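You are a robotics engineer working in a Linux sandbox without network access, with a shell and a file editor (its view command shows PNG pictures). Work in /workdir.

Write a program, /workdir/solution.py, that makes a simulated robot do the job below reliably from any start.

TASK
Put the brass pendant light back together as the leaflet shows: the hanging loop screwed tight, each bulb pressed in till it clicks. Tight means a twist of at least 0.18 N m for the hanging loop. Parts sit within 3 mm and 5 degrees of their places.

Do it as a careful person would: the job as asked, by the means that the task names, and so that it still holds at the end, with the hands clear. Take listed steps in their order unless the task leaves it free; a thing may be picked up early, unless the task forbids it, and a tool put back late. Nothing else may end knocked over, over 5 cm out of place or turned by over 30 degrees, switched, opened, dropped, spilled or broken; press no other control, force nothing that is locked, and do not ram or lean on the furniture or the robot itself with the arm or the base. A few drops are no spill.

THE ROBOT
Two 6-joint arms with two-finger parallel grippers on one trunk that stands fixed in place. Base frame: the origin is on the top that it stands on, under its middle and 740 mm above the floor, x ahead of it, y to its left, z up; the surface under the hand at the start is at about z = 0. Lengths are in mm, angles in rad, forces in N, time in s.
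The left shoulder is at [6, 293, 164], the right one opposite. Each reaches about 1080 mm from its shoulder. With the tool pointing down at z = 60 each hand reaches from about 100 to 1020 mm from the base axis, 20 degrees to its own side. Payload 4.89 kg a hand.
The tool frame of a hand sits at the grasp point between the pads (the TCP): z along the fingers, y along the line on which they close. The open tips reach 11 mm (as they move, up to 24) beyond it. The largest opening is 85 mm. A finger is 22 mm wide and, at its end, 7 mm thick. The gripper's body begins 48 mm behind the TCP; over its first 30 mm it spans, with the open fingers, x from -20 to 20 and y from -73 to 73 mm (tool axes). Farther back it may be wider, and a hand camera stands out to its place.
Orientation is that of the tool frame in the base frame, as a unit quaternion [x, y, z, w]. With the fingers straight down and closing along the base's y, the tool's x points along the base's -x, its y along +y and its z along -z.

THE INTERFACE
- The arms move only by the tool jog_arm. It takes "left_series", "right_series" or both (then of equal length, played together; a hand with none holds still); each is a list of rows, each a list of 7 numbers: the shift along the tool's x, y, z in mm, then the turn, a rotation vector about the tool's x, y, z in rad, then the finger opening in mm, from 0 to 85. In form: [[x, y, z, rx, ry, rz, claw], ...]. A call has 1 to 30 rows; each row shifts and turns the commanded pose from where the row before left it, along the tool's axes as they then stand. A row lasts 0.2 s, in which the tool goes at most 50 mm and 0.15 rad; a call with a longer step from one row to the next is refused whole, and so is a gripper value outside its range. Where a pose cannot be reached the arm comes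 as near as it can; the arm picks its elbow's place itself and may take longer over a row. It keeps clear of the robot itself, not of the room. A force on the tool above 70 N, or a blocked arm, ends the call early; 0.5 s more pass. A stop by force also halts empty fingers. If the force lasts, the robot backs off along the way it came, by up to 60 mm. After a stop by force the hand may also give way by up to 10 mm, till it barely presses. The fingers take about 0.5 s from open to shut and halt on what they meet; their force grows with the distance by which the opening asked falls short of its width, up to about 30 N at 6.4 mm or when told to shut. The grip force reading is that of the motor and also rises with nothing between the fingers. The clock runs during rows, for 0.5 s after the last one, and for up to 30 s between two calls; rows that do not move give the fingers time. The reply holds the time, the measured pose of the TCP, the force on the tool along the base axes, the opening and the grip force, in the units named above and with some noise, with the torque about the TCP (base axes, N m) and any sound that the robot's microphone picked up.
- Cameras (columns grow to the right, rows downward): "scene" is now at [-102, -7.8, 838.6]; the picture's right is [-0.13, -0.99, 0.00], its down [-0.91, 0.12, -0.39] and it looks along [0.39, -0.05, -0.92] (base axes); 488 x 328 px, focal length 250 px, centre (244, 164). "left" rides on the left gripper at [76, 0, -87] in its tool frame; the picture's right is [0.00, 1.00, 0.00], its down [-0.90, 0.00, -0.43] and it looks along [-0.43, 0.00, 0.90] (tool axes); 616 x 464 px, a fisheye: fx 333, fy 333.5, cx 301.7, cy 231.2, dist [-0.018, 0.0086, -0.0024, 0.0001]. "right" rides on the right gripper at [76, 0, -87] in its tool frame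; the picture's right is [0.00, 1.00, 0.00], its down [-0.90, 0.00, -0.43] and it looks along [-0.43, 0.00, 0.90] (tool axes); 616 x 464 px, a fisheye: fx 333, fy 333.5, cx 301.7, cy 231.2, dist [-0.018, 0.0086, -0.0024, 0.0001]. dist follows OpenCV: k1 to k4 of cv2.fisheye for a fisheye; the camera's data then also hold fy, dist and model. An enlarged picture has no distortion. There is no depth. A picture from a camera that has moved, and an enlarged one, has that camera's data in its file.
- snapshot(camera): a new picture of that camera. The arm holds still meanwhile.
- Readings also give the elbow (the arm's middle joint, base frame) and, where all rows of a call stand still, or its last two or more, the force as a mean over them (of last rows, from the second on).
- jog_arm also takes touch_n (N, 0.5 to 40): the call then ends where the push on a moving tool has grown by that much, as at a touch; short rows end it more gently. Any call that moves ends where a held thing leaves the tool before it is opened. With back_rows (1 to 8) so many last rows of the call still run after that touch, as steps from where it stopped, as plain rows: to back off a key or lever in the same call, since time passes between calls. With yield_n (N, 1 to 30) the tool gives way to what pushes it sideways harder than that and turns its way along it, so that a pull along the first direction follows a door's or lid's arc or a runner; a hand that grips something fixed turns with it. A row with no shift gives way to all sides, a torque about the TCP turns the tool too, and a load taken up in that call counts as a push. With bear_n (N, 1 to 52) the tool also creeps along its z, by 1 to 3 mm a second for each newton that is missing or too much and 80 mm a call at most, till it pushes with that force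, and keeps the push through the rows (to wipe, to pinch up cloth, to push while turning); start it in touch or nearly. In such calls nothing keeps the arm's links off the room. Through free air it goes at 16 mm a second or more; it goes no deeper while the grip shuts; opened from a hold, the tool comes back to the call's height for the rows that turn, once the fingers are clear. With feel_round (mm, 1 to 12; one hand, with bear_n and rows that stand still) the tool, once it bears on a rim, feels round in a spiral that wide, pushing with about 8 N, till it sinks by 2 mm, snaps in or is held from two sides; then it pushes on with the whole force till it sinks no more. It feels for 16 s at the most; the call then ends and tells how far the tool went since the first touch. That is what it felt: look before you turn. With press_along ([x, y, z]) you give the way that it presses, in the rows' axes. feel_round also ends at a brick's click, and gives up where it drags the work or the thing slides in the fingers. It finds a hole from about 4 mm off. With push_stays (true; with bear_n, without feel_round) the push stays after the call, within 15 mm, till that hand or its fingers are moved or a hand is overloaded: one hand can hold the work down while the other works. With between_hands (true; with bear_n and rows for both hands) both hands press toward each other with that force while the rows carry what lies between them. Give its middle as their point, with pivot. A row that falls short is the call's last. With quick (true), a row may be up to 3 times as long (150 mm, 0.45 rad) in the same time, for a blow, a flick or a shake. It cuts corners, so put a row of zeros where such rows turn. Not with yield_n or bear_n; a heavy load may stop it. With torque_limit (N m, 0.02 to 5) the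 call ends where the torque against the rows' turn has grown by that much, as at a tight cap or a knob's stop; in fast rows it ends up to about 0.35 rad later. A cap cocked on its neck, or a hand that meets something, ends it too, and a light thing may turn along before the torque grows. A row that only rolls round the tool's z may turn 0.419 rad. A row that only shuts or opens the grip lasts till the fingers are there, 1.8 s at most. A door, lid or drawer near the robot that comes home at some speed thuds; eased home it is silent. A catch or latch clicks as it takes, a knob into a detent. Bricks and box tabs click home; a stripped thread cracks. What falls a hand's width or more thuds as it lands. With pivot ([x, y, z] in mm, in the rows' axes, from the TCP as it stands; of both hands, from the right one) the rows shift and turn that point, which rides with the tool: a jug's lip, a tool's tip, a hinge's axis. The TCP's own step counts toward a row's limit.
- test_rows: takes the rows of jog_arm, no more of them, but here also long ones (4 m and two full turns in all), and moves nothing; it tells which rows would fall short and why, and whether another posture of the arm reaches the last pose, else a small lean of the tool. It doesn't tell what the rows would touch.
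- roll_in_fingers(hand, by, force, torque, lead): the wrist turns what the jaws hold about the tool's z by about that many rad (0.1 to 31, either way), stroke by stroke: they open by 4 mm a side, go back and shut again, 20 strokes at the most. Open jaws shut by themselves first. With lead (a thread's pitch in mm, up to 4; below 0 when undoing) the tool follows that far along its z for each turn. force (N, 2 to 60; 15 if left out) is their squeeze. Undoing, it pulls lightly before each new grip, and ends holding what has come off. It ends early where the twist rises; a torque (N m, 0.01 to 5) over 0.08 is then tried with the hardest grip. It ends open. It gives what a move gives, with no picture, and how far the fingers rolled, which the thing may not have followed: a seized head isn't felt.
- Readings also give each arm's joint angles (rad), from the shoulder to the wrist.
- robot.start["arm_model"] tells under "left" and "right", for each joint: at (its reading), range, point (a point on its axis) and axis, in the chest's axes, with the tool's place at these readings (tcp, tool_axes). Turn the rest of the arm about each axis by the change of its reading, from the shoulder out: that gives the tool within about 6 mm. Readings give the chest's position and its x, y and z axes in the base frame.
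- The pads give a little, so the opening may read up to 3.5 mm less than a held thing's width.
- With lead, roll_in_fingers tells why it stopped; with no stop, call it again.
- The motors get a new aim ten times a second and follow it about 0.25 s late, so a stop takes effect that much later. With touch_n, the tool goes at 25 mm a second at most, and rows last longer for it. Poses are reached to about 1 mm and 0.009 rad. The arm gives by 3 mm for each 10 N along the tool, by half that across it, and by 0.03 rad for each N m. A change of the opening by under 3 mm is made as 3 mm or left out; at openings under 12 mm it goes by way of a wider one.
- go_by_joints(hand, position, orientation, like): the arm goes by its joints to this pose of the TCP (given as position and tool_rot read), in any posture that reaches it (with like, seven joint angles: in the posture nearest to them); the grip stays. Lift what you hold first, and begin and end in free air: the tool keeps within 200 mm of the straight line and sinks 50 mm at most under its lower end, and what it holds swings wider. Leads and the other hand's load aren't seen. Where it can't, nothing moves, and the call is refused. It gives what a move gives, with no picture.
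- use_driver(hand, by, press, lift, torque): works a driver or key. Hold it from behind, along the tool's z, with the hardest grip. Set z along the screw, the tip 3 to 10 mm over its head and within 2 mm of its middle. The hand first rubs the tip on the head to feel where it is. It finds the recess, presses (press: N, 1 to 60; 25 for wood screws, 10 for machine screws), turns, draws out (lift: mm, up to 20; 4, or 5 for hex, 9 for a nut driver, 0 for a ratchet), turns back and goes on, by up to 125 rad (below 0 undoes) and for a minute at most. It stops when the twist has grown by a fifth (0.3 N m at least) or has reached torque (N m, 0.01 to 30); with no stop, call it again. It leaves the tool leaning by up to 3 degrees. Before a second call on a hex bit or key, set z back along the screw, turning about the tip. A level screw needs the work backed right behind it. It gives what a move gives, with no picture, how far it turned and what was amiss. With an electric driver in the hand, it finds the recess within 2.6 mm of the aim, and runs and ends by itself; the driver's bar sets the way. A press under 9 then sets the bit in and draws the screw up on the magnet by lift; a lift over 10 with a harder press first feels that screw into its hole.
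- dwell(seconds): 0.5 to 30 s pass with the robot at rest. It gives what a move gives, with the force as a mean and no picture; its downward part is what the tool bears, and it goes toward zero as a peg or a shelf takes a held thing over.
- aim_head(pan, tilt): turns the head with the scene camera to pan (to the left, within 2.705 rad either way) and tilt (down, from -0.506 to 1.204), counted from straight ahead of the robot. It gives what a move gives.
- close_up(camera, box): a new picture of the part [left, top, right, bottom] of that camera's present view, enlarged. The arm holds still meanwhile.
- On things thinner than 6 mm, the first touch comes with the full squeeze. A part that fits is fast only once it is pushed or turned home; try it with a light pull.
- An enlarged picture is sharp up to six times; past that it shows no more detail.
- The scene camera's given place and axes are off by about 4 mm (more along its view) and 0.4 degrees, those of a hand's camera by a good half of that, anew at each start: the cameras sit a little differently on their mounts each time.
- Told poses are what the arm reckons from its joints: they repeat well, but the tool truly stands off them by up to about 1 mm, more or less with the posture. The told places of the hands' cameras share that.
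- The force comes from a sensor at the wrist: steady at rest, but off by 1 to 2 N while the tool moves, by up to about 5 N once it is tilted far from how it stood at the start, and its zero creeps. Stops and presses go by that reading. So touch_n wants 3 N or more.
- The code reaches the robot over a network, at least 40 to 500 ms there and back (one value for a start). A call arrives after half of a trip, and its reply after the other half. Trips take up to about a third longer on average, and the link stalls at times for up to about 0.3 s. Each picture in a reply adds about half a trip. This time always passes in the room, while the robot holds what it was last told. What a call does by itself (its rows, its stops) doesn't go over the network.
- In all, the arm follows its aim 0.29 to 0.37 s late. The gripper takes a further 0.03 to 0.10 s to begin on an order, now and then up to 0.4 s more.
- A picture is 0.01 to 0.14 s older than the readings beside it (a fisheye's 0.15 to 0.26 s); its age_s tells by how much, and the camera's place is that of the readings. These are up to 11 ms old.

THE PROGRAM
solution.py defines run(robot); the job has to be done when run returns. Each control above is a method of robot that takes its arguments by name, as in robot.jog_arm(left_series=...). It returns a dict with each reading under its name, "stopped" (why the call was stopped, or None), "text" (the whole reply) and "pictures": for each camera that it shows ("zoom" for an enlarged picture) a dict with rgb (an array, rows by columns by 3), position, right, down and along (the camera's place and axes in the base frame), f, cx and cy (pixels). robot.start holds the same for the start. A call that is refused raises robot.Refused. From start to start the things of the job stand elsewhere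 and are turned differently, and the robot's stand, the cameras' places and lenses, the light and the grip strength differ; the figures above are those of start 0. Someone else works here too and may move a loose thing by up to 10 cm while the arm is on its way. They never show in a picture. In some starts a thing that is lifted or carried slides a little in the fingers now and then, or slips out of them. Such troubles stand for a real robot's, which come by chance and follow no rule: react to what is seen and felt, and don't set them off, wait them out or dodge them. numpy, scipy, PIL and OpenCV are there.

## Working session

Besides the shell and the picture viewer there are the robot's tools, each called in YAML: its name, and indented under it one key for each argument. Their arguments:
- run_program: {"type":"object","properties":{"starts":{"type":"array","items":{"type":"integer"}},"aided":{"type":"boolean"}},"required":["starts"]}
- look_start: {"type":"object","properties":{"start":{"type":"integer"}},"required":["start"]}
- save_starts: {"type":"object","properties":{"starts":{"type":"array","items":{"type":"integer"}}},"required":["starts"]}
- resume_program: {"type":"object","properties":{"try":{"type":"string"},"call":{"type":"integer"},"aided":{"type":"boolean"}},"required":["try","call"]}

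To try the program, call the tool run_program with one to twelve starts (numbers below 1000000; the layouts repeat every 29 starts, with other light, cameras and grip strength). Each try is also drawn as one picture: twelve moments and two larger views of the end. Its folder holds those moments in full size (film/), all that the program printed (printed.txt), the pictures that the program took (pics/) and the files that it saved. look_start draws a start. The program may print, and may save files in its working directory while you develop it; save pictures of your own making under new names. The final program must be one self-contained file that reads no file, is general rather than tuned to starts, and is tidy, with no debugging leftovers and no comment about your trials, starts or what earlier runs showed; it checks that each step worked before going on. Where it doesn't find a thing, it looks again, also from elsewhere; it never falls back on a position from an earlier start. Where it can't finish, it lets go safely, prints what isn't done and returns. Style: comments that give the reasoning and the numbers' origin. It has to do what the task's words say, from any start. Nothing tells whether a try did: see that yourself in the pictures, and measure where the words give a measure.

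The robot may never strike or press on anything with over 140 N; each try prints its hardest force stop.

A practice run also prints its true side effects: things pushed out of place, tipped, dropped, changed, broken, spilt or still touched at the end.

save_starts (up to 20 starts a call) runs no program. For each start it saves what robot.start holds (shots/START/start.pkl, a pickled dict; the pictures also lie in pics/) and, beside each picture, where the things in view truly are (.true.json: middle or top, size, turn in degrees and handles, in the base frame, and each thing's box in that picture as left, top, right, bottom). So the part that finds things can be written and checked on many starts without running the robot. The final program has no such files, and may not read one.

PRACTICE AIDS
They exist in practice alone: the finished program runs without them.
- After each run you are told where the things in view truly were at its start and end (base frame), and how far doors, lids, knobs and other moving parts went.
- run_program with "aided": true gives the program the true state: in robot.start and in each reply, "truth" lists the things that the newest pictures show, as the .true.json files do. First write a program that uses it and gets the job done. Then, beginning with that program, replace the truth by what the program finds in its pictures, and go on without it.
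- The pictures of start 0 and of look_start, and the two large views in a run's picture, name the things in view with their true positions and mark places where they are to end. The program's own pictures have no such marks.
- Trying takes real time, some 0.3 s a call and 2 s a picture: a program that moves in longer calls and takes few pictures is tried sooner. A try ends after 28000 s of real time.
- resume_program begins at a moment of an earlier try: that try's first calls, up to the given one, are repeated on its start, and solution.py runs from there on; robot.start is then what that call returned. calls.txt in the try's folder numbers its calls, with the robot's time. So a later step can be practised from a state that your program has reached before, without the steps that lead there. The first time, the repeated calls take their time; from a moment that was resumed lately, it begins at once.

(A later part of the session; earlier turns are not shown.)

```bash
cd /workdir; wc -l src/*; cat src/j_job.py
```

```text
    70 src/a_head.py
   119 src/b_shapes.py
   212 src/c_things.py
   281 src/d_kin.py
   117 src/e_arm.py
   185 src/f_camera.py
   231 src/g_find.py
   100 src/g_fit.py
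   477 src/h_plan.py
   252 src/i_eyes.py
   425 src/j_job.py
  2469 total
# ----------------------------------------------------------------------------------------------
# The job
# ----------------------------------------------------------------------------------------------

LIGHT_TOUCH = 5.0   # the force reading is off by 1 to 2 N while the tool moves
FIRM_TOUCH = 12.0   # enough for a peg's chamfer to guide a part that is 2 mm off
LIGHT_PULL = 3.5    # a reading at rest is good to about 1 N
HARDEST_PUSH = 36.0  # push fits take 30 N at most, and a leaning tool reads up to 5 N wrong
SIDE_GIVE = 0.15    # mm that the arm gives for each newton across the tool
THREAD_LEAD = 1.5   # mm a turn, as on an M10 rod
THREAD_START = 0.08  # rad; small enough for a hand that leans far to follow
TIGHT_TWIST = 0.32  # N m: the 0.18 that is asked for, with room for the error of the reading
ATTEMPTS = 24       # for each kind of part, counting those that only clear the way


class Job(Observer):
    """Takes the parts one by one and fits them."""

    def __init__(self, robot):
        super().__init__(robot)
        self.grasp = None  # how the part in the fingers was taken
        self.held = None   # how it lies in the tool's axes
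        self.down = None   # which way was down in these axes when that was last known

    @property
    def arm(self):
        return self.arms[self.grasp.hand]

    def holds(self):
        """Whether the fingers are shut on something as wide as their part; the pads give a little."""
        return abs(self.arm.read("width") - self.grasp.width + 0.5) < 3

    def check_hold(self):
        if not self.holds():
            raise Trouble(f"the {self.held.kind.name} slipped out of the fingers")

    def foot(self):
        """Where the lower end of the part in the fingers is."""
        return carried(self.held, *self.arm.measured).origin

    # Picking up and putting down

    def take(self, grasp):
        """Looks at a loose part from close by, and picks it up."""
        part, hand, before = grasp.part, grasp.hand, copy.copy(grasp.part)
        with self.scene.attempt(hand, grasp.position, grasp.axes):
            self.inspect(hand, part, yaw_of(grasp.axes))
            grasp.follow(before)
            if abs(part.rise - before.rise) > 1 \
                    or grasp.find_ways(self.scene.changed(gone=[part]).room(hand), self.scene.room(hand)) < TIGHT_GAP:
                raise Trouble(f"the {part.kind.name} has to be taken in another way")
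            self.reach(grasp)
            self.scene.forget(part)
            self.lift()
        self.arm.glide(self.arm.line(grasp.position + grasp.way_out.corners[-1], step=30))
        self.check_hold()

    def approach(self, move):
        """Brings the hand over the place of a grasp or a push. Returns the poses that lead down to it."""
        arm, (leg, top) = self.arms[move.hand], move.position + np.array(move.way_in.corners)
        poses = arm.line(leg, step=5, start=(top, move.axes))
        poses += arm.line(move.position, step=4, start=poses[-1])
        if not self.travel(move.hand, top, move.axes, move.opening, then=poses):
            raise Trouble(f"the hand cannot get to the {move.part.kind.name} in this way")
        return poses

    def push(self, push):
        """Sweeps a part out of its corner with the shut fingers, and looks where it has come to rest."""
        arm, part, before = self.arms[push.hand], push.part, copy.copy(push.part)
        with self.scene.attempt(push.hand, push.position, push.axes):
            self.inspect(push.hand, part)
            if norm(part.wires() - before.wires()).max() > 2:
                return  # the plan is made anew for where it truly lies
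            poses = self.approach(push)
            poses += arm.line(push.position + push.stroke, step=4, start=poses[-1])
            arm.play(poses + poses[-1:], touch_n=LIGHT_TOUCH)
            part.origin = part.origin + unit(push.stroke) * max((arm.position - push.position) @ unit(push.stroke) - 4, 0)
            arm.back_along(poses)
            with contextlib.suppress(Trouble):
                self.inspect(push.hand, part)
            if any(norm(other.middle - before.middle) < 8 for other in self.scene.loose):
                raise Trouble(f"the {part.kind.name} did not move when it was pushed")

    def reach(self, grasp):
        """Brings the open fingers round a part, feeling for anything in their way, and shuts them.

        Returns the force reading in free air.
        """
        self.grasp, part = grasp, grasp.part
        arm, poses = self.arm, self.approach(grasp)
        free = arm.read("contact_force")
        try:
            # Within 2 mm of the goal it is only the table that the fingertips have met.
            if arm.play(poses + poses[-1:], touch_n=LIGHT_TOUCH) and norm(arm.position - grasp.position) > 2:
                raise Trouble(f"the hand met something on its way to the {part.kind.name}")
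            # A last look before the fingers shut, in case the part was moved while the hand came down.
            if part in self.scene.loose and self.is_gone(grasp.hand, part):
                raise Trouble(f"the {part.kind.name} is not between the fingers")
            arm.grip(0)
            if not self.holds():
                arm.grip(grasp.opening)
                self.scene.forget(part)
                raise Trouble(f"the fingers did not get hold of the {part.kind.name}")
        except Trouble:
            arm.back_along(poses)
            raise
        # The pads have drawn the part into their middle plane, as planned.
        position, axes = arm.measured
        planned = carried(grasp.held, grasp.position, grasp.axes)
        self.held, self.down = Part(part.kind, (planned.origin - position) @ axes, planned.axis @ axes), -UP @ axes
        self.held.origin[1], self.held.axis[1] = grasp.held.origin[1], grasp.held.axis[1]
        return free

    def lift(self):
        """Takes a part off the table, gently while it could still catch on its neighbours."""
        grasp, arm = self.grasp, self.arm
        leg = arm.position + grasp.way_out.corners[0]
        poses = arm.through([leg, leg + 25 * UP], step=5)
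        if arm.play(poses, touch_n=FIRM_TOUCH) and self.holds():
            arm.back_along([(grasp.position, grasp.axes)] + poses)
            self.scene.loose.append(grasp.part)
            self.let_go(grasp.way_in, grasp.opening)
            raise Trouble(f"the {grasp.part.kind.name} caught on something as it was lifted")

    def look_in_hand(self):
        """Measures how the part lies between the pads now. Returns how far it has moved."""
        hand, before, pose = self.grasp.hand, self.held, self.arm.measured
        self.check_hold()
        down = -UP @ pose[1]
        downs = unit(np.linspace(down, self.down, 1 + int(2 * norm(down - self.down))) * (1, 0, 1))
        points = carried(before, *pose).wires().reshape(-1, 3)
        picture = self.close_up(hand, [points, points + SLIDE * pose[1] @ downs[-1]]).placed(*self.mounts[hand])
        found, share = fit_held(picture, before, self.grasp.across, self.grasp.width, downs)
        if share < CLEAR_SHARE:
            raise Trouble(f"the {before.kind.name} is not seen clearly between the fingers")
        self.held, self.down = found, down
        return max(norm(found.origin - before.origin), norm(found.middle - before.middle))

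    def let_go(self, way, opening):
        """Opens the fingers and leaves along this way."""
        arm = self.arm
        # Any push is taken off first, or the hand would dip as it opens.
        arm.play(arm.line(arm.measured[0]))
        arm.grip(opening)
        self.held = None
        poses = arm.through(arm.position + np.array(way.corners), step=20)
        arm.glide(poses + poses[-1:] * 2)

    def put_down(self):
        """Sets the part in the fingers down on the table, if possible where it is easy to fit from."""
        grasp, arm, opening = self.grasp, self.arm, self.grasp.width + RELEASE
        if abs(self.held.axis[1]) + abs(self.held.origin[1]) < 0.1:
            with contextlib.suppress(Trouble):
                self.look_in_hand()
        self.check_hold()
        laying = self.scene.good_laying(grasp, self.held) or next(self.scene.layings(grasp, self.held), None)
        if laying is None:
            raise Trouble(f"no place was found to put the {self.held.kind.name} down")
        position, axes, laid = laying
        poses = arm.line(position + 20 * UP, step=5, start=(position + LIFT * UP, axes))
        poses += arm.line(position - 8 * UP, step=2, start=poses[-1])
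        with self.scene.attempt(grasp.hand, position, axes):
            if not self.travel(grasp.hand, position + LIFT * UP, axes, held=self.held, then=poses):
                raise Trouble(f"the hand cannot get to where the {laid.kind.name} is to be put down")
            # A part that has slid in the fingers meets the table up to 20 mm early.
            if arm.play(poses, touch_n=LIGHT_TOUCH) and arm.position[2] > position[2] + 20 and self.holds():
                arm.back_along(poses)
                raise Trouble(f"something is in the way where the {laid.kind.name} is to be put down")
        self.check_hold()
        self.scene.loose.append(laid)
        self.let_go(Way(self.room(grasp.hand), position, axes, opening), opening)

    # Fitting

    def line_up(self):
        """Holds the part upright over a free peg. Returns the placing."""
        hand, arm, kind, placing = self.grasp.hand, self.arm, self.held.kind, None
        for _ in range(8):
            options = self.scene.placings(hand, self.held, self.grasp.width)
            if not options:
                break
            # After a slide in the fingers the hand stays where it is, if that still has room.
            placing = next((p for p in options if placing and (p.peg, p.yaw) == (placing.peg, placing.yaw)), options[0])
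            hover, seated = (self.peg(hand, placing.peg) + height * UP for height in (entry_height(kind) + HOVER, kind.seat))
            above, below = (upright_pose(self.held, foot, placing.yaw) for foot in (hover, seated))
            if not self.travel(hand, *above, held=self.held, then=arm.line(below[0], step=5, start=above)):
                self.scene.note_failure(hand, *below)
            elif self.look_in_hand() < 3:
                above = upright_pose(self.held, hover, placing.yaw)
                arm.glide(arm.line(*above) + [above] * 2)
                # What the arm still lacks of the pose is made up for, at the part's lower end.
                if norm((hover - self.foot())[:2]) > 0.5:
                    arm.play(arm.line(arm.position + (hover - self.foot()) * (1, 1, 0)) * 2)
                return placing
        raise Trouble(f"no way was found to bring the {kind.name} over its place")

    def lower(self, seat, free):
        """Lowers the part till its lower end meets its seat. Where it meets the peg's end instead, it feels for the hole.

        free: the force reading with the part in free air
        """
        arm, kind = self.arm, self.held.kind
        for _ in range(6):
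            left = self.foot()[2] - seat[2]
            poses = arm.through([arm.position - max(left - 5, 0) * UP], step=4)
            poses += arm.line(arm.position - (left + 6) * UP, step=2, start=poses[-1])
            stopped = arm.play(poses, touch_n=FIRM_TOUCH)
            if stopped and self.foot()[2] > seat[2] + 2.5:
                with contextlib.suppress(Trouble):
                    self.look_in_hand()  # it may have slid since it was last seen
            self.check_hold()
            miss = seat - self.foot()
            if not stopped or miss[2] > -2.5:
                return
            if kind is not SHADE and self.foot()[2] < entry_height(kind) - 4:
                # On the peg it only binds, so the hand gives way to the push from the side.
                arm.play(arm.line(arm.position + SIDE_GIVE * (arm.read("contact_force") - free) * (1, 1, 0)) * 2)
            elif norm(miss[:2]) > 3 or norm((arm.axes @ self.held.axis)[:2]) > 0.06:
                poses = arm.line(arm.position + 10 * UP, step=4)
                poses += arm.line(*upright_pose(self.held, seat + (10 - miss[2]) * UP, yaw_of(arm.axes)), step=4, start=poses[-1])
                arm.play(poses + poses[-1:], touch_n=FIRM_TOUCH)
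            else:
                arm.play(arm.stay(3), bear_n=10, feel_round=5, press_along=(-UP @ arm.axes).tolist())
        raise Trouble(f"the {kind.name} does not go down onto its seat")

    def holds_fast(self, free):
        """Tries the part with a light pull, up to 5 N more at each step. One that is not fast ends 6 mm higher."""
        arm, start = self.arm, self.arm.position
        for height in (1.5, 3, 4.5, 6):
            arm.play([(start + height * UP, arm.axes)] * 4)
            if arm.read("contact_force")[2] < free[2] - LIGHT_PULL:
                return True
        return False

    def catch_thread(self, free):
        """Presses the loop on the rod with a small turn, which starts its thread if it is within 2 mm of the middle."""
        arm, first, axes, spin = self.arm, self.arm.position, self.arm.axes, turn(-THREAD_START * UP)
        for aside in (None, *(3 * CIRCLE[::4])):
            if aside is not None:
                arm.play(arm.line(first + aside + 6 * UP, axes) * 3)
                arm.play(arm.line(first + aside - 6 * UP, step=2), touch_n=FIRM_TOUCH)
            arm.play([(self.foot() + spin @ (arm.position - self.foot()) - 1.5 * UP, spin @ axes)] * 4)
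            if self.holds_fast(free):
                return
            self.check_hold()
        raise Trouble("the hanging loop does not catch on the rod's thread")

    def press_in(self, free):
        """Presses a bulb down, a little harder each time. Returns whether it is fast."""
        arm, start = self.arm, self.arm.position
        for _ in range(12):
            if arm.has_clicked() or arm.read("contact_force")[2] > HARDEST_PUSH or arm.play(arm.line(arm.position - 1.5 * UP) * 3):
                break
        if arm.has_clicked():
            return True
        # A bulb that went in earlier does not click again.
        arm.play(arm.line(start, step=3))
        if self.holds_fast(free):
            return True
        arm.play(arm.line(start, step=2), touch_n=LIGHT_TOUCH)
        return False

    def set_home(self, peg, free):
        """Brings the part in the fingers straight down to its seat. Returns it, marked ready if it was felt to be home."""
        hand, arm, kind = self.grasp.hand, self.arm, self.held.kind
        part, arm.sounds = Part(kind, self.peg(hand, peg) + kind.seat * UP), []
        above = arm.position + max(entry_height(kind) + HOVER - self.foot()[2], 0) * UP
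        try:
            with self.scene.attempt(hand, arm.position + part.origin - self.foot(), arm.axes):
                self.lower(part.origin, free)
                if kind is LOOP:
                    self.catch_thread(free)
            part.ready = self.press_in(free) if kind is BULB else kind is not LOOP
        except Trouble:
            # It is taken off again. But one that has slipped out here, or is stuck, stays and gets looked at.
            if self.holds() and not arm.play(arm.line(above, step=4), touch_n=2 * FIRM_TOUCH):
                raise
        part.axis = unit(UP + 1e-4 * np.cross(arm.axes @ self.grasp.across, UP))
        self.scene.fitted[kind, peg] = part
        return part

    def check_seat(self, part, felt_twice):
        """Looks whether a part that was let go on its peg has stayed home. If in doubt, it is not ready.

        A picture tells its height to about 3 mm, so what the fingers have felt twice counts for more.
        """
        # The loop is tried with the fingers next, and a bulb that is fast needs no more proof.
        if part.kind is LOOP or part.kind is BULB and part.ready:
            return
        felt_home, part.ready = part.ready, False
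        found = self.find_on_peg(self.grasp.hand, part, FAINT_SHARE)
        if found and max(found.top[2] - part.top[2], norm((found.top - part.top)[:2])) > (8 if felt_twice else 4):
            part.origin, part.axis = found.origin, found.axis
        else:
            part.ready = felt_home and bool(found or felt_twice)

    def fit(self):
        """Brings the part in the fingers onto a peg, lets go of it there, and sees that it stays."""
        placing = self.line_up()
        part = self.set_home(placing.peg, self.arm.read("contact_force"))
        self.let_go(placing.way_off, self.grasp.width + RELEASE)
        self.check_seat(part, felt_twice=False)

    def press_home(self, kind, peg):
        """Takes hold again of a part that may not be home on its peg, and presses it down."""
        grasp = self.scene.grasp_in_place(self.scene.fitted[kind, peg])
        self.park(OTHER[grasp.hand])
        with self.scene.attempt(grasp.hand, grasp.position, grasp.axes):
            free = self.reach(grasp)
        self.scene.forget(grasp.part)
        part = self.set_home(peg, free)
        self.let_go(grasp.way_in, grasp.opening)
        self.check_seat(part, felt_twice=True)

    def tighten(self):
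        """Takes the hanging loop from above and screws it down till the twist says that it is tight."""
        loop, width = self.scene.fitted[LOOP, None], LOOP.width_at(8)
        place = loop.origin + (3 + fingertip(width)) * UP  # the fingertips stay 3 mm above the nut's lower face
        options = [(hand, tool_axes(loop.yaw + side * np.pi / 2)) for hand in SIDE for side in (-1, 1)]
        for hand, axes in sorted(options, key=lambda o: np.nan_to_num(awkward(solve_joints(o[0], place, o[1]))[0], nan=99)):
            self.park(OTHER[hand])
            arm, above = self.arms[hand], self.peg(hand, None) + (place[2] + 65) * UP
            poses = arm.line(above - 65 * UP, step=5, start=(above, axes))
            if self.travel(hand, above, axes, 50, then=poses):
                break
        else:
            raise Trouble("neither hand gets over the hanging loop")
        try:
            if arm.play(poses, touch_n=LIGHT_TOUCH):
                raise Trouble("the hand met something on its way to the hanging loop")
            if arm.grip(0) < width - 4:
                self.scene.forget(loop)
                raise Trouble("the hanging loop is not on the rod")
            # The 7 mm down to the collar are 4.7 turns, or 29 rad.
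            for _ in range(4):
                reply = arm.call("roll_in_fingers", hand=hand, by=16, force=25, torque=TIGHT_TWIST, lead=THREAD_LEAD)
                arm.position, arm.axes = arm.measured
                if "torque asked for" in (reply["stopped"] or ""):
                    break
            else:
                raise Trouble("the hanging loop does not get tight")
        finally:
            arm.grip(50)
            arm.glide(arm.line(above, step=20) + [(above, arm.axes)] * 2)
        loop.origin[2] = LOOP_TIGHT
        found = self.find_on_peg(hand, loop, FAINT_SHARE, LOOP.bodies[:1])
        if found is None or found.origin[2] > LOOP_TIGHT + 4:
            loop.origin[2] = LOOP.seat
            raise Trouble("the hanging loop is not seen down on the collar")
        loop.ready = True

    # The whole

    def recover(self, kind):
        """After trouble: sets down what is still held, and finds what has gone astray."""
        if self.held and self.holds():
            self.put_down()
        self.held = None
        if any(map(self.scene.missing, LEAFLET_ORDER)):
            self.survey()
        # A part that slipped out over a peg may have dropped onto it; the fingers will tell for sure.
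        for peg in self.scene.open_pegs(kind):
            part, hand = self.scene.seated(kind, peg), self.scene.hands_for(self.scene.lamp.peg(peg))[0]
            found = self.scene.missing(kind) and self.find_on_peg(hand, part, CLEAR_SHARE - 0.05)
            if found:
                self.scene.fitted[kind, peg] = found

    def step(self, kind):
        """Does the next thing toward having all parts of this kind home."""
        for (other, peg), part in self.scene.fitted.items():
            if not part.ready:
                return self.tighten() if other is LOOP else self.press_home(other, peg)
        move, onto_lamp = self.scene.next_move(kind)
        if isinstance(move, Push):
            return self.push(move)
        self.take(move)
        return self.fit() if onto_lamp else self.put_down()

    def lacking(self, kind):
        """How many parts of this kind are not home yet."""
        return kind.count - sum(other is kind and part.ready for (other, _), part in self.scene.fitted.items()) if self.scene else kind.count

    def work(self):
        self.survey()
        self.measure_pegs()
        for kind in LEAFLET_ORDER:
            troubled, told = False, set()
            for _ in range(ATTEMPTS):
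                try:
                    if troubled:
                        self.recover(kind)
                    self.step(kind)
                    troubled, self.scene.failed = False, []
                except Trouble as trouble:
                    if str(trouble) not in told:
                        print(f"Trying again: {trouble}.")
                    troubled, told = True, told | {str(trouble)}
                if not self.lacking(kind):
                    break
            else:
                raise Trouble(f"the {kind.name} could not be fitted")

    def withdraw(self):
        """Sets down anything that is still held, at worst on whatever is right below, and clears the hands away."""
        with contextlib.suppress(Trouble):
            if self.held and self.holds():
                self.put_down()
        with contextlib.suppress(Trouble):
            if self.held and self.holds():
                self.arm.play(self.arm.line(self.arm.position - (self.foot()[2] + 20) * UP, step=5), touch_n=LIGHT_TOUCH)
                self.let_go(Way(self.room(self.grasp.hand), *self.arm.measured, self.grasp.opening), self.grasp.opening)
        for hand in SIDE:
            with contextlib.suppress(Trouble):
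                self.park(hand)


def run(robot):
    job = Job(robot)
    try:
        job.work()
    except Trouble as trouble:
        print(f"Stopped: {trouble}.")
    job.withdraw()
    left = [f"{kind.name} ({job.lacking(kind)})" for kind in LEAFLET_ORDER if job.lacking(kind)]
    print(f"Not done: {', '.join(left)}." if left else "The pendant light is together again.")
```

```bash
cd /workdir; cat src/a_head.py; cat src/c_things.py; cat dev/mk.sh dev/st.sh
```

```text
"""Put the brass pendant light back together, in the order of its leaflet:
column, collar and hanging loop on the centre rod, then dishes, sleeves, bulbs and shades on the arms.

Lengths are in mm, angles in rad, forces in N; places are in the robot's base frame.
"""
import contextlib
import copy
import itertools
import re

import cv2
import numpy as np
from scipy.ndimage import gaussian_filter1d, map_coordinates
from scipy.optimize import least_squares
from scipy.spatial.transform import Rotation


class Trouble(Exception):
    """A step did not come out as it should; the caller looks again and tries anew."""


def vec(*values):
    return np.array(values, float)


UP = vec(0, 0, 1)


def norm(v):
    return np.linalg.norm(v, axis=-1)


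def unit(v):
    return v / np.maximum(norm(v), 1e-9)[..., None]


def turn(rotation_vector):
    return Rotation.from_rotvec(rotation_vector).as_matrix()


def turn_between(first, second):
    """The rotation vector, in the axes of `first`, that leads to `second`."""
    return Rotation.from_matrix(first.T @ second).as_rotvec()


def heading(angle):
    return vec(np.cos(angle), np.sin(angle), 0)


def headings(angles):
    return np.stack([np.cos(angles), np.sin(angles), 0 * angles], -1)


def tool_axes(yaw, lean=0.0):
    """Fingers down, the camera on the side opposite to `yaw`; `lean` swings the fingers toward `yaw`."""
    return turn(yaw * UP) @ turn(vec(0, -lean, 0)) @ np.diag([-1.0, 1.0, -1.0])


def yaw_of(axes):
    """The `yaw` of tool_axes."""
    return np.arctan2(-axes[0, 1], axes[1, 1])


def axes_about(axis):
    """Axes with z along `axis` and x as nearly downward as it can be (so y is level)."""
    down = -UP + axis * axis[2]
    x = unit(down) if norm(down) > 1e-6 else vec(1, 0, 0)
    return np.stack([x, np.cross(axis, x), axis], 1)


# ----------------------------------------------------------------------------------------------
# The lamp and its parts. All sizes were measured in enlarged pictures of the things themselves.
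# ----------------------------------------------------------------------------------------------

PLATE_HALF, PLATE_TOP = vec(50, 50), 14.0  # the wooden plate that holds the lamp on the table
ROD_TOP, SOCKET_TOP = 160.0, 116.0
ARM_REACH, TUBE_RADIUS = 105.0, 4.5        # from the rod to each of the three sockets
ARM_LINE = ((28, 47), (45, 52), (72, 25), (98, 24), (105, 45))  # a lamp arm: (from the rod, height)
RACK_HALF, RACK_TOP = vec(22, 75), 13.0
HUB = Solid((14, 0), (14, 26), (53, 26), (57, 16), (62, 16), (62, 5), (159, 5), (160, 4), (160, 0))
SOCKET = Solid((45, 0), (45, 8.5), (62.9, 8.5), (62.9, 16.9), (66, 16.9), (66, 8.5), (115, 8.5), (116, 7.5),
               (116, 5.75), (115.1, 4.86), (105, 4.86), (105, 0))
LEAFLET_HALF, LEAFLET_DEPTH, LEAFLET_TOP = 210.0, 153.0, 265.0  # an A3 sheet that leans back by 30 degrees


class Colour:
    """A range of colours, as (lightness, red against green, blue against green).

    They are logarithms and are taken against the green table close by, which cancels the light and
    the camera's colour cast. The range runs from a colour in shadow to the same in full light.
    """

    def __init__(self, dark, bright, spread):
        self.dark, self.bright, self.spread = (np.array(v, np.float32) for v in (dark, bright, spread))

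    def match(self, tint):
        """1 within the range, falling to 0.5 at `spread` from it."""
        lit = np.clip((tint[..., :1] - self.dark[0]) / (self.bright[0] - self.dark[0]), 0, 1)
        off = (((tint - self.dark - lit * (self.bright - self.dark)) / self.spread) ** 2).sum(-1)
        return 1 / (1 + off * off * off)


GREEN = Colour((-0.8, 0, -0.01), (0.2, 0, 0), (0.4, 0.05, 0.06))
BLUE = Colour((-0.8, -0.2, 0.5), (0.4, -0.25, 0.7), (0.6, 0.35, 0.35))
BRASS = Colour((-0.7, 0.3, -0.55), (0.9, 0.27, -0.25), (0.5, 0.15, 0.28))
AMBER = Colour((-0.6, 0.57, -0.9), (0.4, 0.57, -0.75), (0.5, 0.17, 0.6))
IVORY = Colour((-0.9, 0.22, -0.25), (1.0, 0.18, -0.03), (0.4, 0.09, 0.1))
WHITE = Colour((0.3, 0.16, 0.05), (1.3, 0.16, 0.1), (0.35, 0.07, 0.08))
FROSTED = Colour((0.05, 0.085, 0.03), (0.75, 0.13, 0.12), (0.3, 0.055, 0.07))
WOOD = Colour((-0.5, 0.47, -0.36), (0.8, 0.42, -0.24), (0.5, 0.14, 0.17))
BRASS_OR_WOOD = Colour((-0.7, 0.4, -0.55), (0.9, 0.38, -0.3), (0.5, 0.26, 0.35))
# Upright is a hair off the vertical, so that an axis still tells which way the loop's ring faces.
UPRIGHT, UPSIDE_DOWN = np.pi / 2 - 1e-4, -np.pi / 2


class Kind:
    """A kind of part. All are round about their axis, but for the ring of the hanging loop.

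    wall, bore: the outside from the lower end up and the inside from there down, as (height, radius)
    rests:      how it can rest on the table, as the rise of its axis; the first is the usual one
    grips:      the heights at which the pads can take it, the best first
    end_grips:  (height, width) for pads that overlap only one of its ends, enough to move it when it lies
    inset:      how far the fingertips reach past that point
    seat:       the height of its lower end on the finished lamp
    """

    def __init__(self, name, count, colour, wall, bore, rests, grips, inset, seat, end_grips=(), ring=None):
        self.name, self.count, self.colour, self.rests = name, count, colour, rests
        self.bodies = [Solid(*wall, *bore)] + ([ring] if ring else [])
        self.wires = np.vstack([body.wires for body in self.bodies])
        self.profile = np.array(wall, float)
        if ring:
            angles = np.linspace(-0.9, np.pi / 2, 7)
            self.profile = np.vstack([wall, (ring.radius + ring.tube) * headings(angles)[:, 1::-1] + (ring.middle[2], 0)])
        self.height, self.radius = self.profile[-1, 0], self.profile[:, 1].max()
        self.grips, self.end_grips, self.inset, self.seat = grips, end_grips, inset, seat
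        self.either_way_up = np.allclose(self.profile, (self.profile * (-1, 1) + (self.height, 0))[::-1])

    def radius_at(self, height):
        return np.interp(height, *self.profile.T)

    def width_at(self, grip):
        return 2 * self.radius_at(grip + np.arange(-6, 7)).max()

    def resting(self, place, rise, yaw=0.0):
        """A part of this kind on the table, with its middle over `place`."""
        axis = heading(yaw) * np.cos(rise) + UP * np.sin(rise)
        part = Part(self, vec(*place[:2], 0) - axis * self.height / 2, axis)
        part.origin[2] -= part.wires()[..., 2].min() - WIRE_GAP / 2 * np.cos(rise)
        return part


COLUMN = Kind("blue glass column", 1, BLUE,
              [(0, 16), (5.5, 16), (7.8, 12.7), (14, 18.9), (22, 21.9), (32, 21.9), (42.5, 17.6), (51, 13), (70, 13)],
              [(70, 6.7), (68.8, 5.5), (1.2, 5.5), (0, 6.7)], (UPRIGHT, -0.23, UPSIDE_DOWN),
              grips=(62, 27), inset=8, seat=62)
COLLAR = Kind("brass collar", 1, BRASS, [(0, 13), (5, 18), (15, 18), (20, 13)],
              [(20, 6.7), (18.8, 5.5), (1.2, 5.5), (0, 6.7)], (UPRIGHT, 0), grips=(10,), inset=7, seat=132)
LOOP = Kind("hanging loop", 1, BRASS, [(0, 12.3), (0.7, 12.95), (12.8, 12.95), (15.5, 10.9), (18, 7)],
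            [(18, 0), (12, 0), (12, 5.25), (0.9, 5.25), (0, 6.15)],
            (-0.3, UPRIGHT), grips=(8,), inset=6, seat=159, end_grips=((37, 31.5),), ring=Ring(31, 12.85, 2.9))
DISH = Kind("amber glass dish", 3, AMBER, [(0, 27.2), (2.15, 29.4), (14.2, 29.4)],
            [(14.2, 26.85), (5.45, 25.35), (4.1, 8.95), (0, 8.95)], (UPRIGHT, 0, UPSIDE_DOWN), grips=(8,), inset=6, seat=66)
SLEEVE = Kind("candle sleeve", 3, IVORY, [(0, 12.2), (44.5, 12.2)], [(44.5, 9.9), (43.5, 8.95), (1, 8.95), (0, 9.9)],
              (UPRIGHT, 0), grips=(34, 22), inset=10, seat=70.5)
BULB = Kind("candle bulb", 3, WHITE,
            [(0, 3.4), (1, 4.4), (9.5, 4.4), (9.55, 6.55), (13.1, 6.55), (20.1, 9.55), (33.2, 9.55), (44.4, 5.1), (47.3, 0.1)],
            [(47.3, 0), (0, 0)], (0,), grips=(27,), inset=8, seat=106.7, end_grips=((17, 19.1), (37, 19.1)))
SHADE = Kind("frosted glass shade", 3, FROSTED,
             [(0, 24.5), (13.8, 24.5), (38.9, 28.85), (58.4, 28.85), (87.3, 24.05), (99.8, 25.85)],
             [(99.8, 23.55), (87.3, 21.75), (58.4, 26.55), (38.9, 26.55), (13.8, 22.2), (0, 22.2)],
             (UPRIGHT, 0, UPSIDE_DOWN), grips=(63, 40), inset=14, seat=70.5)
LOOP_TIGHT = COLLAR.seat + COLLAR.height  # from its seat on the rod's end it screws down onto the collar
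LEAFLET_ORDER = (COLUMN, COLLAR, LOOP, DISH, SLEEVE, BULB, SHADE)


class Part:
    """One part: `origin` is the middle of its lower end, `axis` points from there to its upper end."""

    def __init__(self, kind, origin, axis=UP):
        self.kind, self.origin, self.axis = kind, np.array(origin, float), np.array(axis, float)
        self.ready = False  # on the table: known to be within reach when its turn comes; on the lamp: known to be home

    @property
    def middle(self):
        return self.origin + self.axis * self.kind.height / 2

    @property
    def top(self):
        return self.origin + self.axis * self.kind.height

    @property
    def standing(self):
        return abs(self.axis[2]) > 0.9

    @property
    def rise(self):
        return np.arcsin(np.clip(self.axis[2], -1, 1))

    @property
    def yaw(self):
        return np.arctan2(self.axis[1], self.axis[0])

    def look_alikes(self):
        """A part on the table, and the same end for end if it can rest so and that makes a difference."""
        kind = self.kind
        if kind.either_way_up or self.standing and UPSIDE_DOWN not in kind.rests:
            return [self]
        return [self, kind.resting(self.middle, -self.rise if self.standing else self.rise, self.yaw + np.pi)]

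    def wires(self):
        return self.origin + self.kind.wires @ axes_about(self.axis).T

    def distance(self, points):
        return Placed(self.kind.bodies, self.origin, axes_about(self.axis)).distance(points)

    def balls(self):
        """Balls (x, y, z, radius) that fill the part's outline: rings of them where it is wide."""
        frame, balls = axes_about(self.axis), []
        size = min(9.0, self.kind.height / 2)
        for height in np.linspace(size, self.kind.height - size, int(self.kind.height / 12) + 1):
            centre = self.origin + height * self.axis
            radius = self.kind.radius_at(np.linspace(height - 5, height + 5, 3)).max()
            if radius < 14:
                balls.append([*centre, radius])
            else:
                balls += [[*(centre + frame @ heading(a) * (radius - size)), size + 1]
                          for a in np.arange(0, 2 * np.pi, np.pi / 5)]
        return np.array(balls)


class Lamp:
    """The fixed body of the lamp."""

    def __init__(self, centre, yaw):
        self.centre, self.yaw = vec(centre[0], centre[1], 0), yaw
        self.plate = Box(self.centre, yaw, PLATE_HALF, PLATE_TOP)

    def arm_direction(self, peg):
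        return heading(self.yaw + peg * 2 * np.pi / 3)

    def peg(self, peg):
        """The foot point of the rod (peg None) or of socket 0, 1 or 2."""
        return self.centre if peg is None else self.centre + ARM_REACH * self.arm_direction(peg)

    def tubes(self):
        """The three bent arms as (end, end, radius)."""
        lines = [[self.centre + reach * self.arm_direction(peg) + height * UP for reach, height in ARM_LINE] for peg in range(3)]
        return [(start, end, TUBE_RADIUS) for line in lines for start, end in zip(line, line[1:])]

    def wires(self):
        return np.vstack([self.centre + HUB.wires, self.plate.wires()] + [self.peg(peg) + SOCKET.wires for peg in range(3)]
                         + [np.linspace(start, end, 20)[:, None] + (radius - 1) * CIRCLE for start, end, radius in self.tubes()])

    def distance(self, points):
        found = np.full(len(points), Solid.MARGIN)
        near = (norm(points[:, :2] - self.centre[:2]) < ARM_REACH + 17 + Solid.MARGIN) & (points[:, 2] < ROD_TOP + Solid.MARGIN)
        points = points[near]
        found[near] = np.min([HUB.distance(points - self.centre), self.plate.distance(points), to_capsules(points, self.tubes())]
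                             + [SOCKET.distance(points - self.peg(peg)) for peg in range(3)], 0)
        return found


class Leaflet:
    """The leaflet on its stand, a wedge: `edge` is the middle of its lower edge, from where it leans back along `yaw`."""

    def __init__(self, edge, yaw):
        self.edge, self.axes = edge, turn(yaw * UP)

    def distance(self, points):
        back, along, up = ((points - self.edge) @ self.axes).T
        sheet = (up * LEAFLET_DEPTH - back * LEAFLET_TOP) / np.hypot(LEAFLET_DEPTH, LEAFLET_TOP)
        return np.max([sheet, -back, back - LEAFLET_DEPTH - 45, abs(along) - LEAFLET_HALF - 5, up - LEAFLET_TOP], 0) - 3

    def balls(self):
        """Balls that cover the sheet and the wedge's two ends."""
        points = np.array([(back, along, up * back / LEAFLET_DEPTH) for back in np.linspace(0, LEAFLET_DEPTH, 34)
                           for along in np.linspace(-LEAFLET_HALF, LEAFLET_HALF, 43)
                           for up in ((LEAFLET_TOP,) if abs(along) < LEAFLET_HALF else np.linspace(0, LEAFLET_TOP, 20))])
        return np.c_[self.edge + points @ self.axes.T, np.full(len(points), 8.0)]


#!/bin/bash
# mk.sh [dev files]: src + dev files -> solution.py
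cd /workdir/dev; cat /workdir/src/[a-x]_*.py "$@" > /workdir/solution.py; python3 -m py_compile /workdir/solution.py; date
#!/bin/bash
# st.sh run call: builds solution.py to resume from that state
python3 -c "
import pickle
d=pickle.load(open('/workdir/runs/$1/states.pkl','rb'))[$2]
print('STATE=',repr(d).replace('np.True_','True').replace('np.False_','False')); print('STATE_CALL=$2')" > /workdir/dev/st.py; /workdir/dev/mk.sh st.py spy.py
```

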